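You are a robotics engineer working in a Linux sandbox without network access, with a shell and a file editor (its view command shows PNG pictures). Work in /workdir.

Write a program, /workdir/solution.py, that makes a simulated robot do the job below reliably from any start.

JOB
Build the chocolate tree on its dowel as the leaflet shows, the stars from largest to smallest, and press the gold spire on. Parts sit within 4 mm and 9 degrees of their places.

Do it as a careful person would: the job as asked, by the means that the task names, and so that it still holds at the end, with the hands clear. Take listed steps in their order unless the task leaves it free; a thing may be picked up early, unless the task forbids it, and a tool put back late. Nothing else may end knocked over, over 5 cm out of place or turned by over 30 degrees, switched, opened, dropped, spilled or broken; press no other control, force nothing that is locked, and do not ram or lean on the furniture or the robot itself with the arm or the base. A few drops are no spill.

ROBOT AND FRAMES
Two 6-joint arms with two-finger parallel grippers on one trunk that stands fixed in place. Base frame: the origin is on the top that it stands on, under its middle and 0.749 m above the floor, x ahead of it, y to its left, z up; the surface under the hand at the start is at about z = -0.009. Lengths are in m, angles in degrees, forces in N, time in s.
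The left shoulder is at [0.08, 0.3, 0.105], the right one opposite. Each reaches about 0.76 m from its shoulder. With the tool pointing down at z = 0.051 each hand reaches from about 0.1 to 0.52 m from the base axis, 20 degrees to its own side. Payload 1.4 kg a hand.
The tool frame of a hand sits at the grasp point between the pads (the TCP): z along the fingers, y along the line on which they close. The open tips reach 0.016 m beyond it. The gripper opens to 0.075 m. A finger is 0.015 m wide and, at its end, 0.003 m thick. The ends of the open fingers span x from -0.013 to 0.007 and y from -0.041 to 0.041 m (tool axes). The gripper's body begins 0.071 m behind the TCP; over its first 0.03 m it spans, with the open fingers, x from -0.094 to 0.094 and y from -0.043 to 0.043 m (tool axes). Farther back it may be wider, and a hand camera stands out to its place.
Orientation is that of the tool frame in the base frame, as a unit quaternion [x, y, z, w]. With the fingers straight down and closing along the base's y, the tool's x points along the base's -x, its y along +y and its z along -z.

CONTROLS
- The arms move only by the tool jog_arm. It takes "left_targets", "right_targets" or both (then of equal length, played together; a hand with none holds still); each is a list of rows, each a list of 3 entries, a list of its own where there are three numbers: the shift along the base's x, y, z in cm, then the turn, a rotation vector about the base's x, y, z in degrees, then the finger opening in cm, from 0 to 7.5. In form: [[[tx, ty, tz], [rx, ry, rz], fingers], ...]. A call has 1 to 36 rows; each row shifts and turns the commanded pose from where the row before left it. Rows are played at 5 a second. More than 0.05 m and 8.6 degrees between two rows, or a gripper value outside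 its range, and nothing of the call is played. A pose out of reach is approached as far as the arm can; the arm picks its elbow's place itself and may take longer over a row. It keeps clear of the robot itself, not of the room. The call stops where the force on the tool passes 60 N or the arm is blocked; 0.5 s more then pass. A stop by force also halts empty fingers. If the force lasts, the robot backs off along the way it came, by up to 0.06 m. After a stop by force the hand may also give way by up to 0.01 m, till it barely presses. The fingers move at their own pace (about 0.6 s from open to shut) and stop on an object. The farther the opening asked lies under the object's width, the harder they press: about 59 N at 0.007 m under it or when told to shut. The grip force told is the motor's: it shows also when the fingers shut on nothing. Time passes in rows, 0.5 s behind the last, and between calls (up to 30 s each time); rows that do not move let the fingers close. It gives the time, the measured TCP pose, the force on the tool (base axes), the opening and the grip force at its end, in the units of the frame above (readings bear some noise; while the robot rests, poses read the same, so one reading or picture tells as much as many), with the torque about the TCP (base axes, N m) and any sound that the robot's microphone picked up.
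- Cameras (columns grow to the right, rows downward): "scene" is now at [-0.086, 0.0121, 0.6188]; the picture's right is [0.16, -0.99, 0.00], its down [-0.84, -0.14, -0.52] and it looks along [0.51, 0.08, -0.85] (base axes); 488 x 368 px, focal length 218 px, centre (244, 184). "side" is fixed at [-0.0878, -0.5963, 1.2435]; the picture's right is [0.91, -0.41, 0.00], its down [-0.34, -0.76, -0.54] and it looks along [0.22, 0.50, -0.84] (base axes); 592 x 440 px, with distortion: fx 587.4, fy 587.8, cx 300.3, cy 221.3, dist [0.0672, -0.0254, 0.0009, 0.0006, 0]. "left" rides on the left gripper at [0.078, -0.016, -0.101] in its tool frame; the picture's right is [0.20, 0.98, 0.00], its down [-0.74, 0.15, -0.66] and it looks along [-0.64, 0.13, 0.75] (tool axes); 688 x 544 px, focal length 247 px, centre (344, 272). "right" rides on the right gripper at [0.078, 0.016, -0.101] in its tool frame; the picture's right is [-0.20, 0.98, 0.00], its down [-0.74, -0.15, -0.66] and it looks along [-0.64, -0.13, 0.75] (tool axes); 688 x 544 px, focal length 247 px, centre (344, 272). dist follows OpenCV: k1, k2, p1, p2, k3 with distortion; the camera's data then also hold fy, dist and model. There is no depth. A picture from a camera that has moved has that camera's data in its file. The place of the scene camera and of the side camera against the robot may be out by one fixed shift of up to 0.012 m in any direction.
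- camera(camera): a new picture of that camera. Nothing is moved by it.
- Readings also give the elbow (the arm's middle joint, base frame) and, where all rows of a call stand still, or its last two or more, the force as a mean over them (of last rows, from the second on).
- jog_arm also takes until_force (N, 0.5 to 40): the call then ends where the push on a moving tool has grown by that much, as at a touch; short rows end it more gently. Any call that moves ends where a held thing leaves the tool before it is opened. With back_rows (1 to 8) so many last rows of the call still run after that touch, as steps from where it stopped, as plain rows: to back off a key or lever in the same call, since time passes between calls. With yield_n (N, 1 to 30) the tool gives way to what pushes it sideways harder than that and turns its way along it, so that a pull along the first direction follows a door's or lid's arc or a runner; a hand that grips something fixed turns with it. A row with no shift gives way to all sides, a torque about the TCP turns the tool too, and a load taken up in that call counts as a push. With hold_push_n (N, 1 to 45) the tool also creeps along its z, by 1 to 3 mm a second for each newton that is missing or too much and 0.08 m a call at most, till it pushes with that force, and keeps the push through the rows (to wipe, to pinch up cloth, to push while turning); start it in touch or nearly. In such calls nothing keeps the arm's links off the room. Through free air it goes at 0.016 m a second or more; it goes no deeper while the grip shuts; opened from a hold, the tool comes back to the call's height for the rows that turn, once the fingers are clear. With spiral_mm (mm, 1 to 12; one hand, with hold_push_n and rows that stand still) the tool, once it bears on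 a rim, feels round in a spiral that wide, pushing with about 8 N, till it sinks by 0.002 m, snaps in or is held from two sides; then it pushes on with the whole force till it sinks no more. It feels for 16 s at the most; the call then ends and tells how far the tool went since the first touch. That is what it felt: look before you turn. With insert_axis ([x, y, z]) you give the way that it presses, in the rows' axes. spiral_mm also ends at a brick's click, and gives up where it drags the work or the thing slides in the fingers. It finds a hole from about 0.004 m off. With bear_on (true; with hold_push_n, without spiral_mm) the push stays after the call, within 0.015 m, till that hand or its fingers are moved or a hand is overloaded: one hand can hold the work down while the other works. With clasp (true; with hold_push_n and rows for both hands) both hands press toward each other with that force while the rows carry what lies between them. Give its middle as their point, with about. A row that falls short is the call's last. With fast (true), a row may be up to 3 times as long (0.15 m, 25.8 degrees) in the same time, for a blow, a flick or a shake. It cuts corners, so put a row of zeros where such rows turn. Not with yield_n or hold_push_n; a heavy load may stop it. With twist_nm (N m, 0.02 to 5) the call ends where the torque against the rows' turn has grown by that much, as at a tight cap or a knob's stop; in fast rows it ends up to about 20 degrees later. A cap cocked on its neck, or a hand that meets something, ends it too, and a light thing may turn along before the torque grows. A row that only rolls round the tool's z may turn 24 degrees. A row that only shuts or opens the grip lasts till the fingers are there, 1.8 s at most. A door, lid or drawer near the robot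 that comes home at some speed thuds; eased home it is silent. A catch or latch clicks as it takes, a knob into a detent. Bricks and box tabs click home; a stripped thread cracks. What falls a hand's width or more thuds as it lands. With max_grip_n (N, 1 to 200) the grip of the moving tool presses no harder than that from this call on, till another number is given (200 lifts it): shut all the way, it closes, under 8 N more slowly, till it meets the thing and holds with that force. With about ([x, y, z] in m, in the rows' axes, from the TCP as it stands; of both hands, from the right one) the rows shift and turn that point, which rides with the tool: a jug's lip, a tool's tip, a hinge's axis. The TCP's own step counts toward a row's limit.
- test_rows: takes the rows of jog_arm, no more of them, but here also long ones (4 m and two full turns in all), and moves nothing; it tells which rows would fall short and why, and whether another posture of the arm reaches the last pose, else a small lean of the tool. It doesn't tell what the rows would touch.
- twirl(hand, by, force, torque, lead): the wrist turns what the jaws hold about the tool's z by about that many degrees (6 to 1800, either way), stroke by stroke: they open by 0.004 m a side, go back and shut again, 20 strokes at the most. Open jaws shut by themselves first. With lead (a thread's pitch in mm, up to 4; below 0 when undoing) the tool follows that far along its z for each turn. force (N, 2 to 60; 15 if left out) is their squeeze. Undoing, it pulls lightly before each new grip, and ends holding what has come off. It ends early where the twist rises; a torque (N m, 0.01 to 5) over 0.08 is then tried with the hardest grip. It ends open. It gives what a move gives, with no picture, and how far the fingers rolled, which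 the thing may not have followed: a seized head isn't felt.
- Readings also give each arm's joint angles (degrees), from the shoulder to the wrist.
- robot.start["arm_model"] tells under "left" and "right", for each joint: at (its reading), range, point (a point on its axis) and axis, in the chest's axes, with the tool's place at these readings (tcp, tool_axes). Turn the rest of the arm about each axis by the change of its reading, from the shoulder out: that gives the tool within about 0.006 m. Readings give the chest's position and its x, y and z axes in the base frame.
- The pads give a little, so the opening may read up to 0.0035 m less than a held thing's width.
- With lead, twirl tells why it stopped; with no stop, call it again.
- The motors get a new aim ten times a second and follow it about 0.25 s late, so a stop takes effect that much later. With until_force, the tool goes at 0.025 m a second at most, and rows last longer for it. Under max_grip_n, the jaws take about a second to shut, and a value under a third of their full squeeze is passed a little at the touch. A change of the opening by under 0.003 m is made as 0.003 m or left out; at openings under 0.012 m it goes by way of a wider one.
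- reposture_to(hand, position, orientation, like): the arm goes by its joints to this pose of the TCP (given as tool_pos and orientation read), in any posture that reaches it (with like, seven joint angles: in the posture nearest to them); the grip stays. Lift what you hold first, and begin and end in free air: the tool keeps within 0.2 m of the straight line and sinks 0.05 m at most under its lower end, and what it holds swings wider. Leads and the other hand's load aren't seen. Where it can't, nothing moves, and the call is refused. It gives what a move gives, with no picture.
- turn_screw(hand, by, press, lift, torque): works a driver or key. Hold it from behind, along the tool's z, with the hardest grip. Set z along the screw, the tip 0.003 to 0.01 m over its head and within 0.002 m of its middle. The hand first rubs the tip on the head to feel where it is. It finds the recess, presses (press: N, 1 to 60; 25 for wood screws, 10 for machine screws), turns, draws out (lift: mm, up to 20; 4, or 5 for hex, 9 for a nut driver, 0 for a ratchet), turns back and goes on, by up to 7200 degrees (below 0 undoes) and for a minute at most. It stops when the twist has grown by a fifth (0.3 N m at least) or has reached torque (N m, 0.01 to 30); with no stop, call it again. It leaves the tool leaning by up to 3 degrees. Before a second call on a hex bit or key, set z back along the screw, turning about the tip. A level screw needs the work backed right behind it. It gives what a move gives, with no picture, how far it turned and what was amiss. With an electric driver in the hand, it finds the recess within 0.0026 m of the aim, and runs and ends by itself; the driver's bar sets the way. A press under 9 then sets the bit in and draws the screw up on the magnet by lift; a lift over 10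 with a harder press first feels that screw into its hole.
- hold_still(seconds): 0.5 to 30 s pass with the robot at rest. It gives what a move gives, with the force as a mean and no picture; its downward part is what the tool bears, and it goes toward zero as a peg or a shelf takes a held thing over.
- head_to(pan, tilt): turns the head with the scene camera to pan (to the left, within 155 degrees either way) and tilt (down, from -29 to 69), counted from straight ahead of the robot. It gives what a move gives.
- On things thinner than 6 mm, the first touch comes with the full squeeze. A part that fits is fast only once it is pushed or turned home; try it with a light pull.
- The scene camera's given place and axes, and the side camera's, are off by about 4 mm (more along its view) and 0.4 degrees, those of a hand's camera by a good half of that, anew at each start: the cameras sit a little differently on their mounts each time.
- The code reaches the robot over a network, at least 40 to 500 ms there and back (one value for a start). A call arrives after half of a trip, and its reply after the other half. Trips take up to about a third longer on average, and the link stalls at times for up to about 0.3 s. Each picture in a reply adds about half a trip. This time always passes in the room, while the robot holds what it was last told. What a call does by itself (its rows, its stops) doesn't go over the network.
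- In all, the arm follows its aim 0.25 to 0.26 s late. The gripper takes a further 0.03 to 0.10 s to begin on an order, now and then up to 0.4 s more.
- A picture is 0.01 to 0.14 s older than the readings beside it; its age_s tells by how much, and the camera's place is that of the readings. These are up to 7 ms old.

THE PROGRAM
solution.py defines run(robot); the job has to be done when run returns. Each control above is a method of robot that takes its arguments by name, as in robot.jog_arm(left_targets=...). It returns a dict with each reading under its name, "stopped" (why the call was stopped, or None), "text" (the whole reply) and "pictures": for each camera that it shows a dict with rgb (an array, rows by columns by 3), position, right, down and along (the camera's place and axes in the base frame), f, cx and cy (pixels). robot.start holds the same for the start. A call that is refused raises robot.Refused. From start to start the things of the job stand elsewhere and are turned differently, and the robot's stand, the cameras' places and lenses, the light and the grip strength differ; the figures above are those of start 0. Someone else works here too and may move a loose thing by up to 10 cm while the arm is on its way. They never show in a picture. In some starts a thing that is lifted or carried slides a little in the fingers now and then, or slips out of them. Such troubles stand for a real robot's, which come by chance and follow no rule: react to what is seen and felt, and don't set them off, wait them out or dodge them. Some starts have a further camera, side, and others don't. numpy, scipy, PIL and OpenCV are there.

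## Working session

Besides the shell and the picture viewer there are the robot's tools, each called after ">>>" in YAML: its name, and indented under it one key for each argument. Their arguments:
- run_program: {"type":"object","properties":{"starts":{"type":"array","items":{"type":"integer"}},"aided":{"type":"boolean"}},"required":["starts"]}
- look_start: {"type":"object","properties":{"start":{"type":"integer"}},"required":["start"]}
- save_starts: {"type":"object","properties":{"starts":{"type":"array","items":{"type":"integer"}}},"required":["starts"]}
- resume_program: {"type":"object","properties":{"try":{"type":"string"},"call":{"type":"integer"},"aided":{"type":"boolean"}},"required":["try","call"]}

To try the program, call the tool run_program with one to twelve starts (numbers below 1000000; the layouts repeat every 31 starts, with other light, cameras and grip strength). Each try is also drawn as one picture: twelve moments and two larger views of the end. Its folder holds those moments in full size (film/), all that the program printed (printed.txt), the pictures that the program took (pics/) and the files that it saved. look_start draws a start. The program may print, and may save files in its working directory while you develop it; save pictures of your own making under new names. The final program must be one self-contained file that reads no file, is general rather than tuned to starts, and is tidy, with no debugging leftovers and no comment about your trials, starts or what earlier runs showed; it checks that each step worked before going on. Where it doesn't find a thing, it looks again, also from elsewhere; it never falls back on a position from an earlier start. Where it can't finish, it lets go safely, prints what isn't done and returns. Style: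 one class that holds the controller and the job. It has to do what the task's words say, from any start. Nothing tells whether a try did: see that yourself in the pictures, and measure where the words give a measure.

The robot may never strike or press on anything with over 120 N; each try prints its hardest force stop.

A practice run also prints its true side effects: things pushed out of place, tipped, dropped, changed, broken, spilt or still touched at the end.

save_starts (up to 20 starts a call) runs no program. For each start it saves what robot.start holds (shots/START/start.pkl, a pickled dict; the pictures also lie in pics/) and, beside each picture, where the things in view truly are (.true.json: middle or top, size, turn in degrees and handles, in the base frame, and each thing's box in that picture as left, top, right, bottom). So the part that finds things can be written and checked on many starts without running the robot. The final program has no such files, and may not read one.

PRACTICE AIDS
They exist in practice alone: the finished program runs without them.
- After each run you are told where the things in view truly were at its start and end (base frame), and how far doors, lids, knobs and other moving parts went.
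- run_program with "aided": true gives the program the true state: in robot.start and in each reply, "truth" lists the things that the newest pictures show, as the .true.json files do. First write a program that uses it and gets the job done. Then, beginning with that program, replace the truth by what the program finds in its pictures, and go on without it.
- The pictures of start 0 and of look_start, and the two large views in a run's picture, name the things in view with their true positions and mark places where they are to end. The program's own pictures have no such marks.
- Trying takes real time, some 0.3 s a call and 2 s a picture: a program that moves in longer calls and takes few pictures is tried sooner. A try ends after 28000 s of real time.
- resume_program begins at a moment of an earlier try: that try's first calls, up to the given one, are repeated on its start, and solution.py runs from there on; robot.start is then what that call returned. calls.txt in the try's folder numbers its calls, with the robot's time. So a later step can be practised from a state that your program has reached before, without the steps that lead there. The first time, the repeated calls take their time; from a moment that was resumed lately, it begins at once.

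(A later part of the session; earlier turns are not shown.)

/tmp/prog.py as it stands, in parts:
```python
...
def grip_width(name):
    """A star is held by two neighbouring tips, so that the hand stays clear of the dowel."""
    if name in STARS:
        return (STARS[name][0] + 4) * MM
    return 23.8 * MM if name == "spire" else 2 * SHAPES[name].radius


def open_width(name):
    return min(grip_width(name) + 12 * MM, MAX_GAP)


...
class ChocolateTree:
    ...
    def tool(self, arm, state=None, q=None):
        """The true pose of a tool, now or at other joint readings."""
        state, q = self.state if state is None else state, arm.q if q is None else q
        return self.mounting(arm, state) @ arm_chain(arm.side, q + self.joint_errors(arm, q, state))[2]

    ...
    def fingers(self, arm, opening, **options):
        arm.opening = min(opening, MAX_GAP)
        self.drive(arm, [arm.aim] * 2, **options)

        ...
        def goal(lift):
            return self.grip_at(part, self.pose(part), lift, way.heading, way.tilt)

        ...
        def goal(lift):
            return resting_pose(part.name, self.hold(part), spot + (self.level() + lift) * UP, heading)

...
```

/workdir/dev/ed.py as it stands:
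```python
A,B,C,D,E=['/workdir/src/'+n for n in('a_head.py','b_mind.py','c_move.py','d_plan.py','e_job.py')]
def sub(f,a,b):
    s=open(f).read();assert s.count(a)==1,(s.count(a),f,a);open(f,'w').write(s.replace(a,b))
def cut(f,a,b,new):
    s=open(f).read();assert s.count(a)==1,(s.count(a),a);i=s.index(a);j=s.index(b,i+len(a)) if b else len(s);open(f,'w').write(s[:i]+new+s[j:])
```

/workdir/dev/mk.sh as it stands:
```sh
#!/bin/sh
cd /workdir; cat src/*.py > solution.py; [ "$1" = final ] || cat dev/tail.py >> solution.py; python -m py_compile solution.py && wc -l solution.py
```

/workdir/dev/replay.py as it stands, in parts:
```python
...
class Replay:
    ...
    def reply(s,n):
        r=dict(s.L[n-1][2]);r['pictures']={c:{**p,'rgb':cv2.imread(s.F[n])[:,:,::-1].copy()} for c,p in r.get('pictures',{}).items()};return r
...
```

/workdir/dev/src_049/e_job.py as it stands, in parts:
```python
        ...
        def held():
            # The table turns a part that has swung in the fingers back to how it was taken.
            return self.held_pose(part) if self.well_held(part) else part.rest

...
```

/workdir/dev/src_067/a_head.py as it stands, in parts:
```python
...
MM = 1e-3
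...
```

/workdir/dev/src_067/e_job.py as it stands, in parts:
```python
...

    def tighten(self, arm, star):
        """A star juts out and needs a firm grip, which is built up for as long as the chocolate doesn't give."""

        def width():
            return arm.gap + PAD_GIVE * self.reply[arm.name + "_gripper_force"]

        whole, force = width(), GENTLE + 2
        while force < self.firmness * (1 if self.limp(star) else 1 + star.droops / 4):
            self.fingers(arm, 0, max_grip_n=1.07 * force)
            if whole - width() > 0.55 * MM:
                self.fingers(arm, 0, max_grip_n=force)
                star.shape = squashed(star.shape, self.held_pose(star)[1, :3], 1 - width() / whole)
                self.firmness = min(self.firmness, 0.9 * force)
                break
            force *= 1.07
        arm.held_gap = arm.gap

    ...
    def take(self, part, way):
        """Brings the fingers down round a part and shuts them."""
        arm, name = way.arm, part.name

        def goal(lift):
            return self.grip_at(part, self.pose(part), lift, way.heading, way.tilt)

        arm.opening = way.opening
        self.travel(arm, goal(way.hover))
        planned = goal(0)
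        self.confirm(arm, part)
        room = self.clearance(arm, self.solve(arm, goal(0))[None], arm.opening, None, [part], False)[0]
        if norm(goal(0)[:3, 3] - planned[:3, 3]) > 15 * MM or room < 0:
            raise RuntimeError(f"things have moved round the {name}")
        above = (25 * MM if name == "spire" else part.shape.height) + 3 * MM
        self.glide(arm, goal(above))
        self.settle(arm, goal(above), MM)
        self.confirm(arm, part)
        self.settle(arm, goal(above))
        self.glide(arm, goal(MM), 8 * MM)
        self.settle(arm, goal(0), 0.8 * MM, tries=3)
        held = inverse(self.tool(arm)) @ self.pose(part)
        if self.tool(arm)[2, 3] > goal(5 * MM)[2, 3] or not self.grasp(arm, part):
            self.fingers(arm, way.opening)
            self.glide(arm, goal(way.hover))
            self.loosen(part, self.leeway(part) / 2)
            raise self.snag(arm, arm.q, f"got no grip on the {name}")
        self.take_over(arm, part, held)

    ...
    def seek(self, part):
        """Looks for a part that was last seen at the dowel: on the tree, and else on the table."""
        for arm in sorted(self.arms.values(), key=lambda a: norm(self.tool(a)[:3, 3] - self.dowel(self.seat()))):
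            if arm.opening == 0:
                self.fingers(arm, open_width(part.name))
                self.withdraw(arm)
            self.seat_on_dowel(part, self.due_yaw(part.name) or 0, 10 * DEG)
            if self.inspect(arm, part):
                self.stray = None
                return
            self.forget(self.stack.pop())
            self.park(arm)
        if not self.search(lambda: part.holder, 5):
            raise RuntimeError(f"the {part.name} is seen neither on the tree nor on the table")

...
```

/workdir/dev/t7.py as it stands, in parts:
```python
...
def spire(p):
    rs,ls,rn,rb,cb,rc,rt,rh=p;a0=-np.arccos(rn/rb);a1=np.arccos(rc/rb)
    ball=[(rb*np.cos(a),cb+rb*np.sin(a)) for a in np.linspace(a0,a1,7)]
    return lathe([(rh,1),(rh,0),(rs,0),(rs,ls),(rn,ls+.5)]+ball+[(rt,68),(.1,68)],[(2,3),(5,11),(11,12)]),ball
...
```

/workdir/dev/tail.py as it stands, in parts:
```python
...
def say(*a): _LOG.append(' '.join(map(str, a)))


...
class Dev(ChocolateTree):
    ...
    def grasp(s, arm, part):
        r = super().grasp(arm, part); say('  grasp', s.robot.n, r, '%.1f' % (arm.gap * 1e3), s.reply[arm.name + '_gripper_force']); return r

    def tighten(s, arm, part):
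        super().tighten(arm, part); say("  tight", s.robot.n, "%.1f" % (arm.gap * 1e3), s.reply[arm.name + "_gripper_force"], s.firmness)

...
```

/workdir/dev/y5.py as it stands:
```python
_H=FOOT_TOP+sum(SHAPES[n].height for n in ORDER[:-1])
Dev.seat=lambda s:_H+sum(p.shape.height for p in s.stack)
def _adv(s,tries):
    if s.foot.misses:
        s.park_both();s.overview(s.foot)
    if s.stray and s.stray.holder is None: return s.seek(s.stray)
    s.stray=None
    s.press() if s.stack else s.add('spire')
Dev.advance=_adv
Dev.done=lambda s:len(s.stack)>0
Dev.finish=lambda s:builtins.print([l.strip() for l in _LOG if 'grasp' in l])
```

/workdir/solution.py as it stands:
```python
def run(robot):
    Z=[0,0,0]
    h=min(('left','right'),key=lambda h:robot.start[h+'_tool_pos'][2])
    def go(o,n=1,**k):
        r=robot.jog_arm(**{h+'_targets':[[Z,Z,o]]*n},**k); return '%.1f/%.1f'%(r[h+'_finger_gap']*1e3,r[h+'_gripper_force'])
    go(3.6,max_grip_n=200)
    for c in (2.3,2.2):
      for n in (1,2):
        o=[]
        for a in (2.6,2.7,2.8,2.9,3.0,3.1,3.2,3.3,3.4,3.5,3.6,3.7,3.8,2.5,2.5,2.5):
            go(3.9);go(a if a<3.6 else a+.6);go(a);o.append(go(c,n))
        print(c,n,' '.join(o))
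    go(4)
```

```bash
cd /workdir/dev; cat > e13.py <<'EOF'
from ed import *
sub(E,'''    def tighten(self, arm, star):''','''    def pinch(self, arm, spire):
        """Narrows the fingers only until they bear on the spire, as a steady squeeze may dent its socket."""
        for opening in grip_width(spire.name) - np.arange(1, 4) * MM:
            self.fingers(arm, opening + 5 * MM, max_grip_n=200)
            self.fingers(arm, opening)
            if self.reply[arm.name + "_gripper_force"] > 1.3:
                return True
        return False

    def tighten(self, arm, star):''')
sub(E,'''        if self.tool(arm)[2, 3] > goal(5 * MM)[2, 3] or not self.grasp(arm, part):''','''        shut = self.pinch if name == "spire" and abs(held[1, 2]) < 0.05 else self.grasp
        if self.tool(arm)[2, 3] > goal(5 * MM)[2, 3] or not shut(arm, part):''')
sub(E,'''            if arm.opening == 0:
                self.fingers(arm, open_width(part.name))''','''            if arm.opening < grip_width("spire"):
                self.fingers(arm, open_width(part.name))''')
s=open('tail.py').read()
if 'def pinch' not in s:
    s=s.replace('''    def tighten(s, arm, part):''','''    def pinch(s, arm, part):
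        r = super().pinch(arm, part); say('  grasp(pinch)', s.robot.n, r, '%.1f' % (arm.gap * 1e3), s.reply[arm.name + '_gripper_force']); return r

    def tighten(s, arm, part):''');open('tail.py','w').write(s)
EOF
python e13.py; cd ..; sh dev/mk.sh; cat dev/y5.py >> solution.py; grep -n "spire" runs/067_start252/dev.txt | head -40; grep -n "  press" runs/067_start252/dev.txt | head -30
```

```text
2229 solution.py
194:PLAN 881 t1046 spire right h4 a-5 cost 0.2  [ 13.4 -13.5]
195:  look 884 r confirm fits 1 known 15 | spire q0.75 n126
196:  look 887 r confirm fits 2 known 15 | spire q0.75 n150
198:  look 900 r check_load fits 2 known 15 | spire q0.68 n95 | foot q0.69 n54
199:  look 903 r set_on fits 7 known 15 | spire q0.65 n94 | foot q0.91 n21 | off [ 0.9 -0.6 22.5]
200:  look 906 r check_load fits 7 known 15 | spire q0.63 n94 | foot q0.73 n23
201:  look 908 r set_on fits 8 known 15 | spire q0.66 n84 | foot q0.76 n14 | off [ 0.2 -0.2  4.1]
202:  look 909 l set_on fits 5 known 15 | spire q0.80 n53 | foot q0.99 n16 | off [-1.2 -0.9  3.3]
203:  look 915 r set_on fits 7 known 15 | spire q0.61 n85 | foot MISS | off [ 0.1 -0.2  4.2]
204:  look 916 l set_on fits 5 known 15 | spire q0.81 n54 | foot q0.97 n15 | off [-0.1 -0.3  4. ]
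205:  look 918 r entered fits 6 known 15 | spire MISS | foot MISS | off [ 0.1 -0.3 -2.2]
206:  look 919 l entered fits 4 known 15 | spire q0.83 n55 | foot MISS | off [ 0.1 -0.3 -2.3]
207:  look 926 r leave_on_dowel fits 3 known 15 | foot MISS | spire MISS
208:  FORGET 926 spire
212:  FORGET 935 spire
214:  look 946 r press fits 1 known 15 | foot MISS | spire q0.81 n183
215:  look 948 r press fits 3 known 15 | foot q0.99 n17 | spire q0.80 n229
239:  look 978 r press fits 0 known 15 | foot MISS | spire MISS
242:  look 985 r press fits 0 known 15 | foot MISS | spire MISS
245:  look 992 r press fits 0 known 15 | foot MISS | spire MISS
248:  look 999 r press fits 0 known 15 | foot MISS | spire MISS
251:  look 1006 r press fits 0 known 15 | foot MISS | spire MISS
254:  look 1013 r press fits 0 known 15 | foot MISS | spire MISS
257:  look 1020 r press fits 0 known 15 | foot MISS | spire MISS
260:  look 1027 r press fits 0 known 15 | foot MISS | spire MISS
263:  look 1034 r press fits 0 known 15 | foot MISS | spire MISS
266:  look 1041 r press fits 0 known 15 | foot MISS | spire MISS
269:  look 1048 r press fits 0 known 15 | foot MISS | spire MISS
271:PRINT Not done: the spire is on the dowel, but hasn't snapped home.
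216:  press 952 [-1.1, -0.9, 4.0] [326.  -24.7 276.8] [-0.  -0.2  0.2  2.1  0.2 -0.7] 0.0
217:  press 953 [1.0, 0.4, 5.2] [325.3 -25.  276.5] [-0.1  0.4  0.2  2.7 -0.1 -0.4] 0.0
218:  press 954 [0.3, 0.0, 10.6] [326.2 -25.  275.7] [ 0.1  0.3  0.6  3.7  0.1 -0.5] 0.0
219:  press 955 [-2.1, -1.4, 10.5] [326.5 -24.8 275.2] [ 0.1  0.4  1.   4.4  0.2 -0.5] 0.0
220:  press 956 [-2.1, 0.9, 12.8] [326.4 -25.  274.6] [ 0.1  0.5  1.1  5.5  0.3 -0.6] 0.0
221:  press 957 [-0.1, 0.6, 18.6] [326.5 -24.9 273.5] [ 0.1  0.7  1.2  6.7  0.2 -0.5] 0.0
222:  press 958 [0.4, -0.8, 18.7] [326.3 -24.9 270.6] [-0.   1.   0.4  9.4 -0.1 -1.3] 0.0
223:  press 959 [-1.1, -0.2, 19.3] [325.6 -25.3 268.6] [ 0.   1.2  1.2  7.9 -0.  -0.5] 0.0
224:  press 960 [0.7, 1.0, 24.9] [325.4 -25.2 267.5] [-0.   1.3  1.2  9.2  0.1 -0.8] 0.0
225:  press 961 [1.4, 0.3, 27.7] [325.4 -25.2 267.1] [-0.   1.4  1.2 11.   0.1 -1.3] 0.0
226:  press 962 [0.5, -0.1, 30.9] [326.8 -24.8 266.7] [ 0.1  1.2  1.6 12.7  0.4 -1.5] 0.0
227:  press 963 [2.0, 0.1, 31.5] [326.3 -24.8 266.6] [ 0.   1.5  1.4 14.7  0.4 -2.1] 0.0
228:  press 964 [-1.0, -0.8, 35.9] [326.4 -24.8 265.8] [-0.   1.6  1.9 14.9  0.3 -1.9] 0.0
229:  press 965 [0.6, -1.6, 40.9] [326.5 -24.7 265.4] [-0.   1.8  1.9 16.6  0.4 -2.1] 0.0
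230:  press 966 [2.5, 0.1, 43.3] [326.7 -24.6 265. ] [-0.1  2.1  1.7 18.6  0.2 -2.5] 0.0
231:  press 967 [0.1, -0.2, 45.2] [327.4 -24.6 264.2] [-0.   2.2  2.  19.4  0.1 -2.3] 0.0
232:  press 968 [-1.4, -0.6, 49.8] [327.6 -24.7 263.7] [ 0.   2.2  2.2 20.9  0.3 -2.6] 0.0
233:  press 969 [-1.6, -1.4, 51.5] [328.3 -24.4 262.9] [-0.   2.3  2.8 20.9  0.3 -1.8] 0.0
235:  press 970 [1.2, 0.2, 1.7] [333.7 -23.2 270.7] [0. 0. 0. 0. 0. 0.] 0.0
237:  press 971 [-1.2, -1.3, -0.5] [322.5 -25.8 274.2] [-0.  -0.   0.1 -4.9  0.3  1.1] 0.0
```

```bash
cd /workdir; for d in runs/049_* runs/062_* runs/067_*; do echo $(basename $d) $(grep "look .* press" $d/dev.txt | head -4 | sed 's/.*fits \([0-9]*\).*| spire/[\1]/' | tr '\n' ';'); done
```

```text
049_start209 [1] q0.72 n170;[2] q0.71 n272;[1] q0.83 n171;
049_start214 [1] q0.86 n190;[2] q0.81 n261;[1] q0.98 n182;
049_start215 [1] q0.91 n162;[1] q0.68 n255;[1] q0.75 n165;
049_start218 [1] q0.88 n163;[2] q0.76 n250;[1] q0.89 n170;
049_start219 [1] q0.74 n165;[1] q0.83 n253;[1] q0.77 n162;
049_start220
049_start221 [1] q0.72 n158;[2] q0.81 n253;[1] q0.88 n161;
049_start222 [1] q0.82 n159;[1] q0.70 n255;[1] q0.70 n156;
049_start223 [1] q0.77 n162;[1] q0.75 n246;[1] q0.82 n164;
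049_start224 [1] q0.87 n160;[2] q0.84 n247;[1] q0.81 n167;
049_start225 [1] q0.63 n167;[2] q0.70 n261;[1] q0.81 n165;
049_start227
062_start230
062_start231 [1] q0.96 n175;[2] q0.76 n236;[1] q0.95 n173;
062_start232 [1] q0.82 n170;[2] q0.85 n242;[1] q0.82 n170;
062_start233 [1] q0.92 n166;[2] q0.79 n270;[1] q0.90 n164;
062_start234 [1] q0.77 n183;[2] q0.73 n279;[1] q0.83 n181;
062_start235 [1] q0.86 n180;[2] q0.86 n268;[1] q0.89 n179;
062_start236 [1] q0.95 n171;[2] q0.74 n271;[1] q0.89 n173;
062_start237 [1] q0.85 n152;[1] q0.80 n246;[1] q0.78 n158;
062_start238 [1] q0.77 n164;[1] q0.69 n258;[1] q0.79 n169;
062_start239 [1] q0.83 n175;[2] q0.74 n269;[1] q0.94 n175;
062_start240 [1] q0.90 n179;[2] q0.82 n267;[1] q0.96 n180;
062_start241 [1] q0.95 n160;[2] q0.80 n242;[1] q0.94 n166;
067_start242 [1] q0.85 n156;[1] q0.85 n245;[1] q0.90 n163;
067_start243 [1] q0.89 n167;[1] q0.84 n244;[1] q0.95 n159;
067_start244 [1] q0.86 n182;[2] q0.85 n197;[1] q0.92 n183;
067_start245 [1] q0.88 n160;[2] q0.78 n248;[1] q0.89 n174;
067_start246 [1] q0.88 n167;[2] q0.75 n255;[1] q0.93 n169;
067_start247 [1] q0.83 n184;[2] q0.78 n267;[1] q0.93 n172;
067_start248 [1] q0.91 n170;[2] q0.68 n239;[1] q0.87 n175;
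067_start249 [1] q0.86 n176;[2] q0.86 n241;[1] q0.88 n173;
067_start250 [1] q0.83 n163;[2] q0.80 n254;[1] q0.87 n166;
067_start251 [1] q0.78 n166;[2] q0.68 n251;[1] q0.81 n166;
067_start252 [1] q0.81 n183;[3] q0.80 n229;[0] MISS;[0] MISS;
067_start253 [1] q0.84 n157;[2] q0.75 n241;[1] q0.89 n164;
```

>>> run_program:
  starts: [134,252,6,1,240,36,241,243,245,247,249,251]
  aided: true

```text
start 134: the program ran to its end; ended at 1059 s after 568 calls; force stops 0; side effects: tr spire is still touched; picture: runs/073_start134/film.png
truly, at the start (base frame, m): marble tree foot middle [0.331, -0.218, 0.094], turned -97.0 degrees; chocolate trunk middle [0.42, 0.149, 0.004], turned -50.0 degrees; chocolate star middle [0.229, -0.629, -0.003], turned 15.0 degrees; white chocolate ring middle [0.144, -0.009, -0.002], turned 158.0 degrees; chocolate star middle [0.136, -0.125, -0.003], turned 146.0 degrees; white chocolate ring middle [0.35, -0.348, -0.002], turned 3.0 degrees; chocolate star middle [0.279, 0.145, -0.003], turned -87.0 degrees; white chocolate ring middle [0.274, -0.442, -0.002], turned -172.0 degrees; chocolate star middle [0.366, -0.431, -0.003], turned -18.0 degrees; white chocolate ring middle [0.484, -0.263, -0.002], turned -126.0 degrees; chocolate star middle [0.378, -0.061, -0.003], turned -152.0 degrees; white chocolate ring middle [0.531, 0.077, -0.002], turned 1.0 degrees; chocolate star middle [0.116, -0.436, -0.003], turned -90.0 degrees; gold spire middle [0.564, -0.342, 0.005], turned 105.0 degrees; chocolate tree leaflet middle [0.678, 0.019, 0.124], turned -96.0 degrees
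truly, at the end (base frame, m): marble tree foot middle [0.331, -0.218, 0.094], turned -97.0 degrees; chocolate trunk middle [0.42, 0.149, 0.004], turned -50.0 degrees; chocolate star middle [0.229, -0.629, -0.003], turned 15.0 degrees; white chocolate ring middle [0.144, -0.009, -0.002], turned 158.0 degrees; chocolate star middle [0.136, -0.125, -0.003], turned 146.0 degrees; white chocolate ring middle [0.35, -0.348, -0.002], turned 3.0 degrees; chocolate star middle [0.279, 0.145, -0.003], turned -87.0 degrees; white chocolate ring middle [0.274, -0.442, -0.002], turned -172.0 degrees; chocolate star middle [0.366, -0.431, -0.003], turned -18.0 degrees; white chocolate ring middle [0.484, -0.263, -0.002], turned -126.0 degrees; chocolate star middle [0.378, -0.061, -0.003], turned -152.0 degrees; white chocolate ring middle [0.531, 0.077, -0.002], turned 1.0 degrees; chocolate star middle [0.116, -0.436, -0.003], turned -90.0 degrees; gold spire middle [0.551, -0.231, 0.201], turned -115.0 degrees; chocolate tree leaflet middle [0.678, 0.019, 0.124], turned -96.0 degrees
Trouble: the right arm was stopped: stopped in row 2 (right hand): the held thing left the tool; the commanded pose is now the measured one.
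Trouble: the spire isn't where it was.
Trouble: the spire can't be found.
Trouble: the spire can't be found.
Trouble: the right arm was stopped: stopped in row 3 (right hand): the held thing left the tool; the commanded pose is now the measured one.
Trouble: the spire can't be found.
Trouble: the left arm was stopped: stopped in row 3 (right hand): the held thing left the tool; the commanded pose is now the measured one.
Trouble: the left arm was stopped: stopped in row 3 (right hand): the held thing left the tool; the commanded pose is now the measured one.
Trouble: the spire can't be found.
Trouble: the spire can't be found.
Trouble: the spire can't be found.
['grasp(pinch) 109 True 21.5 4.1']
stack 0 snapped False calls 568 pics 126 clock 1058.3 cpu 174

start 252: the program ran to its end; ended at 695 s after 550 calls; force stops 0; side effects: tr spire broken; picture: runs/073_start252/film.png
truly, at the start (base frame, m): marble tree foot middle [0.315, -0.068, 0.099], turned 97.0 degrees; chocolate trunk middle [0.459, -0.16, 0.009], turned 59.0 degrees; chocolate star middle [0.271, -0.459, 0.002], turned 85.0 degrees; white chocolate ring middle [0.255, -0.195, 0.003], turned -89.0 degrees; chocolate star middle [0.216, 0.125, 0.002], turned -11.0 degrees; white chocolate ring middle [0.19, 0.007, 0.003], turned -112.0 degrees; chocolate star middle [0.296, 0.314, 0.002], turned 85.0 degrees; white chocolate ring middle [0.126, -0.423, 0.003], turned -148.0 degrees; chocolate star middle [0.437, -0.26, 0.002], turned -32.0 degrees; white chocolate ring middle [0.313, -0.341, 0.003], turned 72.0 degrees; chocolate star middle [0.403, 0.201, 0.002], turned -50.0 degrees; white chocolate ring middle [0.394, 0.113, 0.003], turned 24.0 degrees; chocolate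 star middle [0.051, -0.162, 0.002], turned 38.0 degrees; gold spire middle [0.159, -0.144, 0.01], turned -177.0 degrees; chocolate tree leaflet middle [0.597, 0.132, 0.129], turned -96.0 degrees
truly, at the end (base frame, m): marble tree foot middle [0.315, -0.068, 0.099], turned 97.0 degrees; chocolate trunk middle [0.459, -0.16, 0.009], turned 59.0 degrees; chocolate star middle [0.271, -0.459, 0.002], turned 85.0 degrees; white chocolate ring middle [0.255, -0.195, 0.003], turned -89.0 degrees; chocolate star middle [0.216, 0.125, 0.002], turned -11.0 degrees; white chocolate ring middle [0.19, 0.007, 0.003], turned -112.0 degrees; chocolate star middle [0.296, 0.314, 0.002], turned 85.0 degrees; white chocolate ring middle [0.126, -0.423, 0.003], turned -148.0 degrees; chocolate star middle [0.437, -0.26, 0.002], turned -32.0 degrees; white chocolate ring middle [0.315, -0.317, 0.003], turned 75.0 degrees; chocolate star middle [0.403, 0.201, 0.002], turned -50.0 degrees; white chocolate ring middle [0.394, 0.113, 0.003], turned 24.0 degrees; chocolate star middle [0.051, -0.162, 0.002], turned 38.0 degrees; gold spire middle [0.429, 0.03, 0.006], turned 81.0 degrees; chocolate tree leaflet middle [0.597, 0.132, 0.129], turned -96.0 degrees
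Trouble: the right arm was stopped: stopped in row 2 (right hand): the held thing left the tool; the commanded pose is now the measured one.
Trouble: the spire isn't where it was.
Trouble: the spire isn't where it was.
Trouble: the right arm was stopped: stopped in row 2 (right hand): the held thing left the tool; the commanded pose is now the measured one.
Trouble: the spire isn't where it was.
Trouble: the spire isn't where it was.
Trouble: the spire isn't where it was.
Trouble: the spire isn't where it was.
Trouble: the spire isn't where it was.
Trouble: the spire isn't where it was.
Trouble: the spire isn't where it was.
['grasp 237 True 19.8 5.7', 'grasp 346 True 16.3 5.1']
stack 0 snapped False calls 550 pics 91 clock 694.9 cpu 96

start 6: the program ran to its end; ended at 234 s after 219 calls; force stops 0; side effects: none; picture: runs/073_start6/film.png
truly, at the start (base frame, m): marble tree foot middle [0.363, -0.026, 0.103], turned -80.0 degrees; chocolate trunk middle [0.211, 0.078, 0.013], turned -56.0 degrees; chocolate star middle [0.574, -0.191, 0.006], turned -9.0 degrees; white chocolate ring middle [0.134, -0.041, 0.007], turned -7.0 degrees; chocolate star middle [0.307, 0.197, 0.006], turned -90.0 degrees; white chocolate ring middle [0.184, 0.166, 0.007], turned 103.0 degrees; chocolate star middle [0.289, 0.357, 0.006], turned 39.0 degrees; white chocolate ring middle [0.239, -0.241, 0.007], turned 33.0 degrees; chocolate star middle [0.397, -0.178, 0.006], turned -157.0 degrees; white chocolate ring middle [0.472, -0.33, 0.007], turned -97.0 degrees; chocolate star middle [0.413, 0.3, 0.006], turned -82.0 degrees; white chocolate ring middle [0.568, 0.023, 0.007], turned -143.0 degrees; chocolate star middle [0.279, -0.432, 0.006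], turned 162.0 degrees; gold spire middle [0.478, 0.026, 0.013], turned -72.0 degrees; chocolate tree leaflet middle [0.563, 0.322, 0.132], turned -85.0 degrees
truly, at the end (base frame, m): marble tree foot middle [0.363, -0.026, 0.103], turned -80.0 degrees; chocolate trunk middle [0.211, 0.078, 0.013], turned -56.0 degrees; chocolate star middle [0.574, -0.191, 0.006], turned -9.0 degrees; white chocolate ring middle [0.134, -0.041, 0.007], turned -7.0 degrees; chocolate star middle [0.307, 0.197, 0.006], turned -90.0 degrees; white chocolate ring middle [0.184, 0.166, 0.007], turned 103.0 degrees; chocolate star middle [0.289, 0.357, 0.006], turned 39.0 degrees; white chocolate ring middle [0.239, -0.241, 0.007], turned 33.0 degrees; chocolate star middle [0.397, -0.178, 0.006], turned -157.0 degrees; white chocolate ring middle [0.472, -0.33, 0.007], turned -97.0 degrees; chocolate star middle [0.413, 0.3, 0.006], turned -82.0 degrees; white chocolate ring middle [0.568, 0.023, 0.007], turned -143.0 degrees; chocolate star middle [0.279, -0.432, 0.006], turned 162.0 degrees; gold spire middle [0.363, -0.026, 0.227], turned -128.0 degrees; chocolate tree leaflet middle [0.563, 0.322, 0.132], turned -85.0 degrees
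Trouble: the right arm was stopped: stopped in row 2 (right hand): the held thing left the tool; the commanded pose is now the measured one.
Trouble: the spire isn't where it was.
['grasp(pinch) 190 True 22.1 10.0']
stack 1 snapped False calls 219 pics 34 clock 233.4 cpu 29

start 1: the program ran to its end; ended at 174 s after 183 calls; force stops 0; side effects: none; picture: runs/073_start1/film.png
truly, at the start (base frame, m): marble tree foot middle [0.288, -0.028, 0.095], turned 142.0 degrees; chocolate trunk middle [0.342, 0.177, 0.005], turned 67.0 degrees; chocolate star middle [0.184, -0.213, -0.002], turned -170.0 degrees; white chocolate ring middle [0.357, 0.417, -0.001], turned -143.0 degrees; chocolate star middle [0.445, 0.235, -0.002], turned -143.0 degrees; white chocolate ring middle [0.469, 0.002, -0.001], turned 42.0 degrees; chocolate star middle [0.548, 0.442, -0.002], turned -107.0 degrees; white chocolate ring middle [0.417, 0.064, -0.001], turned -44.0 degrees; chocolate star middle [0.235, 0.227, -0.002], turned -160.0 degrees; white chocolate ring middle [0.477, -0.174, -0.001], turned -168.0 degrees; chocolate star middle [0.661, 0.231, -0.002], turned 167.0 degrees; white chocolate ring middle [0.612, 0.138, -0.001], turned 148.0 degrees; chocolate star middle [0.038, 0.102, -0.002], turned -180.0 degrees; gold spire middle [0.09, -0.055, 0.006], turned 70.0 degrees; chocolate tree leaflet middle [0.76, 0.088, 0.125], turned -134.0 degrees
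truly, at the end (base frame, m): marble tree foot middle [0.288, -0.028, 0.095], turned 142.0 degrees; chocolate trunk middle [0.342, 0.177, 0.005], turned 67.0 degrees; chocolate star middle [0.184, -0.213, -0.002], turned -170.0 degrees; white chocolate ring middle [0.357, 0.417, -0.001], turned -143.0 degrees; chocolate star middle [0.445, 0.235, -0.002], turned -143.0 degrees; white chocolate ring middle [0.469, 0.002, -0.001], turned 42.0 degrees; chocolate star middle [0.548, 0.442, -0.002], turned -107.0 degrees; white chocolate ring middle [0.417, 0.064, -0.001], turned -44.0 degrees; chocolate star middle [0.235, 0.227, -0.002], turned -160.0 degrees; white chocolate ring middle [0.477, -0.174, -0.001], turned -168.0 degrees; chocolate star middle [0.661, 0.231, -0.002], turned 167.0 degrees; white chocolate ring middle [0.612, 0.138, -0.001], turned 148.0 degrees; chocolate star middle [0.038, 0.102, -0.002], turned -180.0 degrees; gold spire middle [0.288, -0.028, 0.22], turned 137.0 degrees
['grasp(pinch) 116 True 22.4 9.3', 'grasp(pinch) 151 True 22.7 2.1']
stack 1 snapped False calls 183 pics 34 clock 173.7 cpu 18

start 240: the program ran to its end; ended at 185 s after 177 calls; force stops 0; side effects: none; picture: runs/073_start240/film.png
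truly, at the start (base frame, m): marble tree foot middle [0.361, -0.008, 0.099], turned -96.0 degrees; chocolate trunk middle [0.074, 0.137, 0.009], turned -76.0 degrees; chocolate star middle [0.369, -0.247, 0.002], turned 29.0 degrees; white chocolate ring middle [0.363, 0.474, 0.003], turned 74.0 degrees; chocolate star middle [0.306, 0.311, 0.002], turned 20.0 degrees; white chocolate ring middle [0.25, 0.143, 0.003], turned -118.0 degrees; chocolate star middle [0.177, 0.486, 0.002], turned -81.0 degrees; white chocolate ring middle [0.108, -0.014, 0.003], turned 10.0 degrees; chocolate star middle [0.549, 0.065, 0.002], turned 156.0 degrees; white chocolate ring middle [0.215, -0.115, 0.003], turned 108.0 degrees; chocolate star middle [0.368, 0.562, 0.002], turned 115.0 degrees; white chocolate ring middle [0.213, 0.02, 0.003], turned 176.0 degrees; chocolate star middle [0.112, -0.173, 0.002], turned 66.0 degrees; gold spire middle [0.348, 0.201, 0.009], turned 4.0 degrees; chocolate tree leaflet middle [0.56, 0.356, 0.129], turned -89.0 degrees
truly, at the end (base frame, m): marble tree foot middle [0.361, -0.008, 0.099], turned -96.0 degrees; chocolate trunk middle [0.074, 0.137, 0.009], turned -76.0 degrees; chocolate star middle [0.369, -0.247, 0.002], turned 29.0 degrees; white chocolate ring middle [0.363, 0.474, 0.003], turned 74.0 degrees; chocolate star middle [0.306, 0.311, 0.002], turned 20.0 degrees; white chocolate ring middle [0.25, 0.143, 0.003], turned -118.0 degrees; chocolate star middle [0.177, 0.486, 0.002], turned -81.0 degrees; white chocolate ring middle [0.108, -0.014, 0.003], turned 10.0 degrees; chocolate star middle [0.549, 0.065, 0.002], turned 156.0 degrees; white chocolate ring middle [0.215, -0.115, 0.003], turned 108.0 degrees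; chocolate star middle [0.368, 0.562, 0.002], turned 115.0 degrees; white chocolate ring middle [0.213, 0.02, 0.003], turned 176.0 degrees; chocolate star middle [0.112, -0.173, 0.002], turned 66.0 degrees; gold spire middle [0.361, -0.008, 0.224], turned 96.0 degrees; chocolate tree leaflet middle [0.56, 0.356, 0.129], turned -89.0 degrees
['grasp(pinch) 106 True 22.0 7.6', 'grasp(pinch) 142 True 23.5 3.2']
stack 1 snapped False calls 177 pics 36 clock 184.8 cpu 23

start 36: the program ran to its end; ended at 302 s after 329 calls; force stops 0; side effects: none; picture: runs/073_start36/film.png
truly, at the start (base frame, m): marble tree foot middle [0.289, -0.058, 0.095], turned -90.0 degrees; chocolate trunk middle [0.184, 0.175, 0.005], turned 6.0 degrees; chocolate star middle [0.393, -0.367, -0.002], turned 27.0 degrees; white chocolate ring middle [0.341, 0.182, -0.001], turned -24.0 degrees; chocolate star middle [0.382, 0.087, -0.002], turned -4.0 degrees; white chocolate ring middle [0.434, -0.056, -0.001], turned -169.0 degrees; chocolate star middle [0.247, 0.318, -0.002], turned -166.0 degrees; white chocolate ring middle [0.41, -0.13, -0.001], turned 31.0 degrees; chocolate star middle [0.302, -0.214, -0.002], turned -96.0 degrees; white chocolate ring middle [0.487, -0.152, -0.001], turned -73.0 degrees; chocolate star middle [0.374, 0.268, -0.002], turned -172.0 degrees; white chocolate ring middle [0.264, 0.194, -0.001], turned 145.0 degrees; chocolate star middle [0.376, -0.531, -0.002], turned -17.0 degrees; gold spire middle [0.154, -0.227, 0.006], turned 40.0 degrees; chocolate tree leaflet middle [0.611, 0.209, 0.125], turned -92.0 degrees
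truly, at the end (base frame, m): marble tree foot middle [0.29, -0.059, 0.095], turned -90.0 degrees; chocolate trunk middle [0.184, 0.175, 0.005], turned 6.0 degrees; chocolate star middle [0.393, -0.367, -0.002], turned 27.0 degrees; white chocolate ring middle [0.341, 0.182, -0.001], turned -24.0 degrees; chocolate star middle [0.382, 0.087, -0.002], turned -4.0 degrees; white chocolate ring middle [0.434, -0.056, -0.001], turned -169.0 degrees; chocolate star middle [0.247, 0.318, -0.002], turned -166.0 degrees; white chocolate ring middle [0.41, -0.13, -0.001], turned 31.0 degrees; chocolate star middle [0.302, -0.214, -0.002], turned -96.0 degrees; white chocolate ring middle [0.487, -0.152, -0.001], turned -73.0 degrees; chocolate star middle [0.374, 0.268, -0.002], turned -172.0 degrees; white chocolate ring middle [0.264, 0.194, -0.001], turned 145.0 degrees; chocolate star middle [0.376, -0.531, -0.002], turned -17.0 degrees; gold spire middle [0.296, -0.069, 0.226], turned -135.0 degrees; chocolate tree leaflet middle [0.611, 0.209, 0.125], turned -92.0 degrees
Trouble: the right arm was stopped: stopped in row 2 (right hand): the held thing left the tool; the commanded pose is now the measured one.
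Trouble: the spire isn't where it was.
['grasp(pinch) 242 True 22.6 13.0', 'grasp(pinch) 274 True 23.1 3.5']
stack 1 snapped False calls 329 pics 46 clock 302.2 cpu 35

start 241: the program ran to its end; ended at 455 s after 404 calls; force stops 0; side effects: tr spire broken; picture: runs/073_start241/film.png
truly, at the start (base frame, m): marble tree foot middle [0.32, 0.053, 0.099], turned -82.0 degrees; chocolate trunk middle [0.183, 0.275, 0.009], turned -8.0 degrees; chocolate star middle [0.323, -0.21, 0.002], turned 166.0 degrees; white chocolate ring middle [0.488, 0.292, 0.003], turned -177.0 degrees; chocolate star middle [0.309, 0.288, 0.002], turned 74.0 degrees; white chocolate ring middle [0.395, -0.083, 0.003], turned 32.0 degrees; chocolate star middle [0.361, 0.517, 0.002], turned -148.0 degrees; white chocolate ring middle [0.339, -0.089, 0.003], turned 64.0 degrees; chocolate star middle [0.137, 0.039, 0.002], turned -61.0 degrees; white chocolate ring middle [0.332, -0.323, 0.003], turned 2.0 degrees; chocolate star middle [0.469, 0.122, 0.002], turned 102.0 degrees; white chocolate ring middle [0.437, 0.039, 0.003], turned 178.0 degrees; chocolate star middle [0.52, -0.215, 0.002], turned 79.0 degrees; gold spire middle [0.43, 0.275, 0.01], turned -114.0 degrees; chocolate tree leaflet middle [0.63, 0.332, 0.129], turned -88.0 degrees
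truly, at the end (base frame, m): marble tree foot middle [0.32, 0.053, 0.099], turned -82.0 degrees; chocolate trunk middle [0.183, 0.275, 0.009], turned -8.0 degrees; chocolate star middle [0.323, -0.21, 0.002], turned 166.0 degrees; white chocolate ring middle [0.488, 0.292, 0.003], turned -177.0 degrees; chocolate star middle [0.309, 0.288, 0.002], turned 74.0 degrees; white chocolate ring middle [0.395, -0.083, 0.003], turned 32.0 degrees; chocolate star middle [0.361, 0.517, 0.002], turned -148.0 degrees; white chocolate ring middle [0.339, -0.089, 0.003], turned 64.0 degrees; chocolate star middle [0.137, 0.039, 0.002], turned -61.0 degrees; white chocolate ring middle [0.332, -0.323, 0.003], turned 2.0 degrees; chocolate star middle [0.469, 0.122, 0.002], turned 102.0 degrees; white chocolate ring middle [0.437, 0.039, 0.003], turned 178.0 degrees; chocolate star middle [0.52, -0.215, 0.002], turned 79.0 degrees; gold spire middle [0.322, 0.053, 0.234], turned -124.0 degrees
Trouble: the left arm was stopped: stopped in row 2 (left hand): the held thing left the tool; the commanded pose is now the measured one.
Trouble: the spire isn't where it was.
Trouble: the spire didn't go onto the dowel.
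['grasp(pinch) 122 True 23.2 2.5', 'grasp(pinch) 287 True 22.4 10.9']
stack 1 snapped False calls 404 pics 105 clock 454.2 cpu 50

start 243: the program ran to its end; ended at 813 s after 580 calls; force stops 0; side effects: none; picture: runs/073_start243/film.png
truly, at the start (base frame, m): marble tree foot middle [0.194, -0.079, 0.095], turned 92.0 degrees; chocolate trunk middle [0.282, 0.067, 0.005], turned -42.0 degrees; chocolate star middle [0.442, -0.389, -0.002], turned -177.0 degrees; white chocolate ring middle [0.336, 0.178, -0.001], turned -129.0 degrees; chocolate star middle [0.554, -0.173, -0.002], turned -79.0 degrees; white chocolate ring middle [0.381, -0.069, -0.001], turned 100.0 degrees; chocolate star middle [0.248, 0.327, -0.002], turned -157.0 degrees; white chocolate ring middle [0.656, -0.167, -0.001], turned 165.0 degrees; chocolate star middle [0.379, -0.178, -0.002], turned -162.0 degrees; white chocolate ring middle [0.317, -0.367, -0.001], turned 155.0 degrees; chocolate star middle [0.416, 0.274, -0.002], turned -4.0 degrees; white chocolate ring middle [0.526, 0.179, -0.001], turned -133.0 degrees; chocolate star middle [0.21, -0.351, -0.002], turned 102.0 degrees; gold spire middle [0.328, -0.291, 0.005], turned -9.0 degrees; chocolate tree leaflet middle [0.671, 0.211, 0.125], turned -88.0 degrees
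truly, at the end (base frame, m): marble tree foot middle [0.194, -0.079, 0.095], turned 92.0 degrees; chocolate trunk middle [0.282, 0.067, 0.005], turned -42.0 degrees; chocolate star middle [0.442, -0.389, -0.002], turned -177.0 degrees; white chocolate ring middle [0.336, 0.178, -0.001], turned -129.0 degrees; chocolate star middle [0.554, -0.173, -0.002], turned -79.0 degrees; white chocolate ring middle [0.381, -0.069, -0.001], turned 100.0 degrees; chocolate star middle [0.248, 0.327, -0.002], turned -157.0 degrees; white chocolate ring middle [0.656, -0.167, -0.001], turned 165.0 degrees; chocolate star middle [0.379, -0.178, -0.002], turned -162.0 degrees; white chocolate ring middle [0.367, -0.356, -0.001], turned -143.0 degrees; chocolate star middle [0.416, 0.274, -0.002], turned -4.0 degrees; white chocolate ring middle [0.526, 0.179, -0.001], turned -133.0 degrees; chocolate star middle [0.2, -0.35, -0.002], turned 100.0 degrees; gold spire middle [0.379, -0.378, 0.013], turned -54.0 degrees
Trouble: the right arm was stopped: stopped in row 2 (right hand): the held thing left the tool; the commanded pose is now the measured one.
Trouble: the spire isn't where it was.
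Trouble: the spire slipped out of the fingers.
Trouble: the spire can't be found.
Trouble: the spire can't be found.
Trouble: the spire isn't where it was.
Trouble: the spire can't be found.
Trouble: the spire can't be found.
Trouble: the spire isn't where it was.
Trouble: the spire can't be found.
Trouble: the spire isn't where it was.
Trouble: the fingers can't get at the spire.
['grasp(pinch) 166 True 23.8 7.4']
stack 0 snapped False calls 580 pics 112 clock 812.8 cpu 146

start 245: the program ran to its end; ended at 197 s after 173 calls; force stops 0; side effects: none; picture: runs/073_start245/film.png
truly, at the start (base frame, m): marble tree foot middle [0.287, 0.342, 0.094], turned -6.0 degrees; chocolate trunk middle [0.166, 0.195, 0.003], turned -58.0 degrees; chocolate star middle [0.241, -0.225, -0.004], turned 141.0 degrees; white chocolate ring middle [0.532, 0.401, -0.003], turned -48.0 degrees; chocolate star middle [0.65, 0.386, -0.004], turned -128.0 degrees; white chocolate ring middle [0.426, 0.226, -0.003], turned -5.0 degrees; chocolate star middle [0.45, 0.563, -0.004], turned 16.0 degrees; white chocolate ring middle [0.372, 0.184, -0.003], turned -5.0 degrees; chocolate star middle [0.31, 0.03, -0.004], turned -175.0 degrees; white chocolate ring middle [0.208, -0.008, -0.003], turned 121.0 degrees; chocolate star middle [0.451, 0.069, -0.004], turned -74.0 degrees; white chocolate ring middle [0.501, -0.021, -0.003], turned -94.0 degrees; chocolate star middle [0.046, -0.124, -0.004], turned 31.0 degrees; gold spire middle [0.437, -0.052, 0.004], turned 84.0 degrees; chocolate tree leaflet middle [0.768, 0.177, 0.123], turned -131.0 degrees
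truly, at the end (base frame, m): marble tree foot middle [0.287, 0.342, 0.094], turned -6.0 degrees; chocolate trunk middle [0.166, 0.195, 0.003], turned -58.0 degrees; chocolate star middle [0.241, -0.225, -0.004], turned 141.0 degrees; white chocolate ring middle [0.532, 0.401, -0.003], turned -48.0 degrees; chocolate star middle [0.65, 0.386, -0.004], turned -128.0 degrees; white chocolate ring middle [0.426, 0.226, -0.003], turned -5.0 degrees; chocolate star middle [0.45, 0.563, -0.004], turned 16.0 degrees; white chocolate ring middle [0.372, 0.184, -0.003], turned -5.0 degrees; chocolate star middle [0.31, 0.03, -0.004], turned -175.0 degrees; white chocolate ring middle [0.208, -0.008, -0.003], turned 121.0 degrees; chocolate star middle [0.451, 0.069, -0.004], turned -74.0 degrees; white chocolate ring middle [0.501, -0.021, -0.003], turned -94.0 degrees; chocolate star middle [0.046, -0.124, -0.004], turned 31.0 degrees; gold spire middle [0.287, 0.343, 0.218], turned 180.0 degrees; chocolate tree leaflet middle [0.768, 0.177, 0.123], turned -131.0 degrees
['grasp(pinch) 110 True 22.6 11.4', 'grasp(pinch) 141 True 21.1 43.7']
stack 1 snapped False calls 173 pics 34 clock 196.6 cpu 25

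start 247: the program ran to its end; ended at 261 s after 189 calls; force stops 0; side effects: none; picture: runs/073_start247/film.png
truly, at the start (base frame, m): marble tree foot middle [0.369, -0.043, 0.095], turned -86.0 degrees; chocolate trunk middle [0.138, -0.124, 0.005], turned 170.0 degrees; chocolate star middle [0.412, -0.315, -0.002], turned -93.0 degrees; white chocolate ring middle [0.394, 0.372, -0.001], turned -53.0 degrees; chocolate star middle [0.412, 0.147, -0.002], turned -61.0 degrees; white chocolate ring middle [0.466, -0.169, -0.001], turned -85.0 degrees; chocolate star middle [0.215, 0.295, -0.002], turned 162.0 degrees; white chocolate ring middle [0.522, -0.245, -0.001], turned -115.0 degrees; chocolate star middle [0.607, -0.156, -0.002], turned 178.0 degrees; white chocolate ring middle [0.584, -0.273, -0.001], turned -133.0 degrees; chocolate star middle [0.471, 0.328, -0.002], turned -170.0 degrees; white chocolate ring middle [0.525, -0.033, -0.001], turned 56.0 degrees; chocolate star middle [0.351, -0.459, -0.002], turned -1.0 degrees; gold spire middle [0.504, -0.104, 0.006], turned 158.0 degrees; chocolate tree leaflet middle [0.658, 0.197, 0.125], turned -90.0 degrees
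truly, at the end (base frame, m): marble tree foot middle [0.369, -0.043, 0.095], turned -86.0 degrees; chocolate trunk middle [0.138, -0.124, 0.005], turned 170.0 degrees; chocolate star middle [0.412, -0.315, -0.002], turned -93.0 degrees; white chocolate ring middle [0.394, 0.372, -0.001], turned -53.0 degrees; chocolate star middle [0.412, 0.147, -0.002], turned -61.0 degrees; white chocolate ring middle [0.466, -0.169, -0.001], turned -85.0 degrees; chocolate star middle [0.215, 0.295, -0.002], turned 162.0 degrees; white chocolate ring middle [0.522, -0.245, -0.001], turned -115.0 degrees; chocolate star middle [0.607, -0.156, -0.002], turned 178.0 degrees; white chocolate ring middle [0.584, -0.273, -0.001], turned -133.0 degrees; chocolate star middle [0.471, 0.328, -0.002], turned -170.0 degrees; white chocolate ring middle [0.525, -0.033, -0.001], turned 56.0 degrees; chocolate star middle [0.351, -0.459, -0.002], turned -1.0 degrees; gold spire middle [0.401, -0.041, 0.028], turned -9.0 degrees
['grasp 110 True 20.8 4.3', 'grasp(pinch) 145 True 20.3 8.8']
stack 1 snapped False calls 189 pics 40 clock 260.4 cpu 28

start 249: the program ran to its end; ended at 225 s after 170 calls; force stops 0; side effects: none; picture: runs/073_start249/film.png
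truly, at the start (base frame, m): marble tree foot middle [0.288, -0.028, 0.095], turned 142.0 degrees; chocolate trunk middle [0.342, 0.177, 0.005], turned 67.0 degrees; chocolate star middle [0.184, -0.213, -0.002], turned -170.0 degrees; white chocolate ring middle [0.357, 0.417, -0.001], turned -143.0 degrees; chocolate star middle [0.445, 0.235, -0.002], turned -143.0 degrees; white chocolate ring middle [0.469, 0.002, -0.001], turned 42.0 degrees; chocolate star middle [0.548, 0.442, -0.002], turned -107.0 degrees; white chocolate ring middle [0.417, 0.064, -0.001], turned -44.0 degrees; chocolate star middle [0.235, 0.227, -0.002], turned -160.0 degrees; white chocolate ring middle [0.477, -0.174, -0.001], turned -168.0 degrees; chocolate star middle [0.661, 0.231, -0.002], turned 167.0 degrees; white chocolate ring middle [0.612, 0.138, -0.001], turned 148.0 degrees; chocolate star middle [0.038, 0.102, -0.002], turned -180.0 degrees; gold spire middle [0.09, -0.055, 0.006], turned 70.0 degrees; chocolate tree leaflet middle [0.76, 0.088, 0.125], turned -134.0 degrees
truly, at the end (base frame, m): marble tree foot middle [0.288, -0.028, 0.095], turned 142.0 degrees; chocolate trunk middle [0.342, 0.177, 0.005], turned 67.0 degrees; chocolate star middle [0.184, -0.213, -0.002], turned -170.0 degrees; white chocolate ring middle [0.357, 0.417, -0.001], turned -143.0 degrees; chocolate star middle [0.445, 0.235, -0.002], turned -143.0 degrees; white chocolate ring middle [0.469, 0.002, -0.001], turned 42.0 degrees; chocolate star middle [0.548, 0.442, -0.002], turned -107.0 degrees; white chocolate ring middle [0.417, 0.064, -0.001], turned -44.0 degrees; chocolate star middle [0.235, 0.227, -0.002], turned -160.0 degrees; white chocolate ring middle [0.477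, -0.174, -0.001], turned -168.0 degrees; chocolate star middle [0.661, 0.231, -0.002], turned 167.0 degrees; white chocolate ring middle [0.612, 0.138, -0.001], turned 148.0 degrees; chocolate star middle [0.038, 0.102, -0.002], turned -180.0 degrees; gold spire middle [0.288, -0.028, 0.22], turned -115.0 degrees
['grasp 110 True 22.4 11.5', 'grasp(pinch) 142 True 23.7 6.8']
stack 1 snapped False calls 170 pics 33 clock 224.8 cpu 23

start 251: the program ran to its end; ended at 522 s after 490 calls; force stops 0; side effects: tr spire broken; picture: runs/073_start251/film.png
truly, at the start (base frame, m): marble tree foot middle [0.339, -0.125, 0.095], turned -92.0 degrees; chocolate trunk middle [0.121, -0.177, 0.004], turned 58.0 degrees; chocolate star middle [0.473, -0.478, -0.003], turned -101.0 degrees; white chocolate ring middle [0.218, 0.24, -0.002], turned 20.0 degrees; chocolate star middle [0.254, 0.077, -0.003], turned 91.0 degrees; white chocolate ring middle [0.488, -0.138, -0.002], turned 82.0 degrees; chocolate star middle [0.378, 0.094, -0.003], turned 2.0 degrees; white chocolate ring middle [0.351, -0.335, -0.002], turned 93.0 degrees; chocolate star middle [0.231, -0.388, -0.003], turned -122.0 degrees; white chocolate ring middle [0.239, -0.239, -0.002], turned -73.0 degrees; chocolate star middle [0.405, 0.284, -0.003], turned 92.0 degrees; white chocolate ring middle [0.591, -0.202, -0.002], turned 39.0 degrees; chocolate star middle [0.447, -0.293, -0.003], turned -63.0 degrees; gold spire middle [0.233, -0.087, 0.005], turned -127.0 degrees; chocolate tree leaflet middle [0.664, 0.119, 0.124], turned -92.0 degrees
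truly, at the end (base frame, m): marble tree foot middle [0.339, -0.125, 0.095], turned -92.0 degrees; chocolate trunk middle [0.121, -0.177, 0.004], turned 58.0 degrees; chocolate star middle [0.473, -0.478, -0.003], turned -101.0 degrees; white chocolate ring middle [0.218, 0.24, -0.002], turned 20.0 degrees; chocolate star middle [0.254, 0.077, -0.003], turned 91.0 degrees; white chocolate ring middle [0.488, -0.138, -0.002], turned 82.0 degrees; chocolate star middle [0.378, 0.094, -0.003], turned 2.0 degrees; white chocolate ring middle [0.351, -0.335, -0.002], turned 93.0 degrees; chocolate star middle [0.231, -0.388, -0.003], turned -122.0 degrees; white chocolate ring middle [0.239, -0.239, -0.002], turned -73.0 degrees; chocolate star middle [0.405, 0.284, -0.003], turned 92.0 degrees; white chocolate ring middle [0.591, -0.202, -0.002], turned 39.0 degrees; chocolate star middle [0.447, -0.293, -0.003], turned -63.0 degrees; gold spire middle [0.34, -0.125, 0.229], turned 139.0 degrees; chocolate tree leaflet middle [0.664, 0.119, 0.124], turned -92.0 degrees
Trouble: the spire slipped out of the fingers.
Trouble: the spire didn't go onto the dowel.
Trouble: the right arm can't follow its way.
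Trouble: the right arm can't follow its way.
['grasp(pinch) 88 True 22.0 48.2', 'grasp(pinch) 118 True 22.5 11.5', 'grasp(pinch) 227 True 23.2 3.7', 'grasp(pinch) 378 True 22.5 11.9']
stack 1 snapped False calls 490 pics 130 clock 521.8 cpu 61
```

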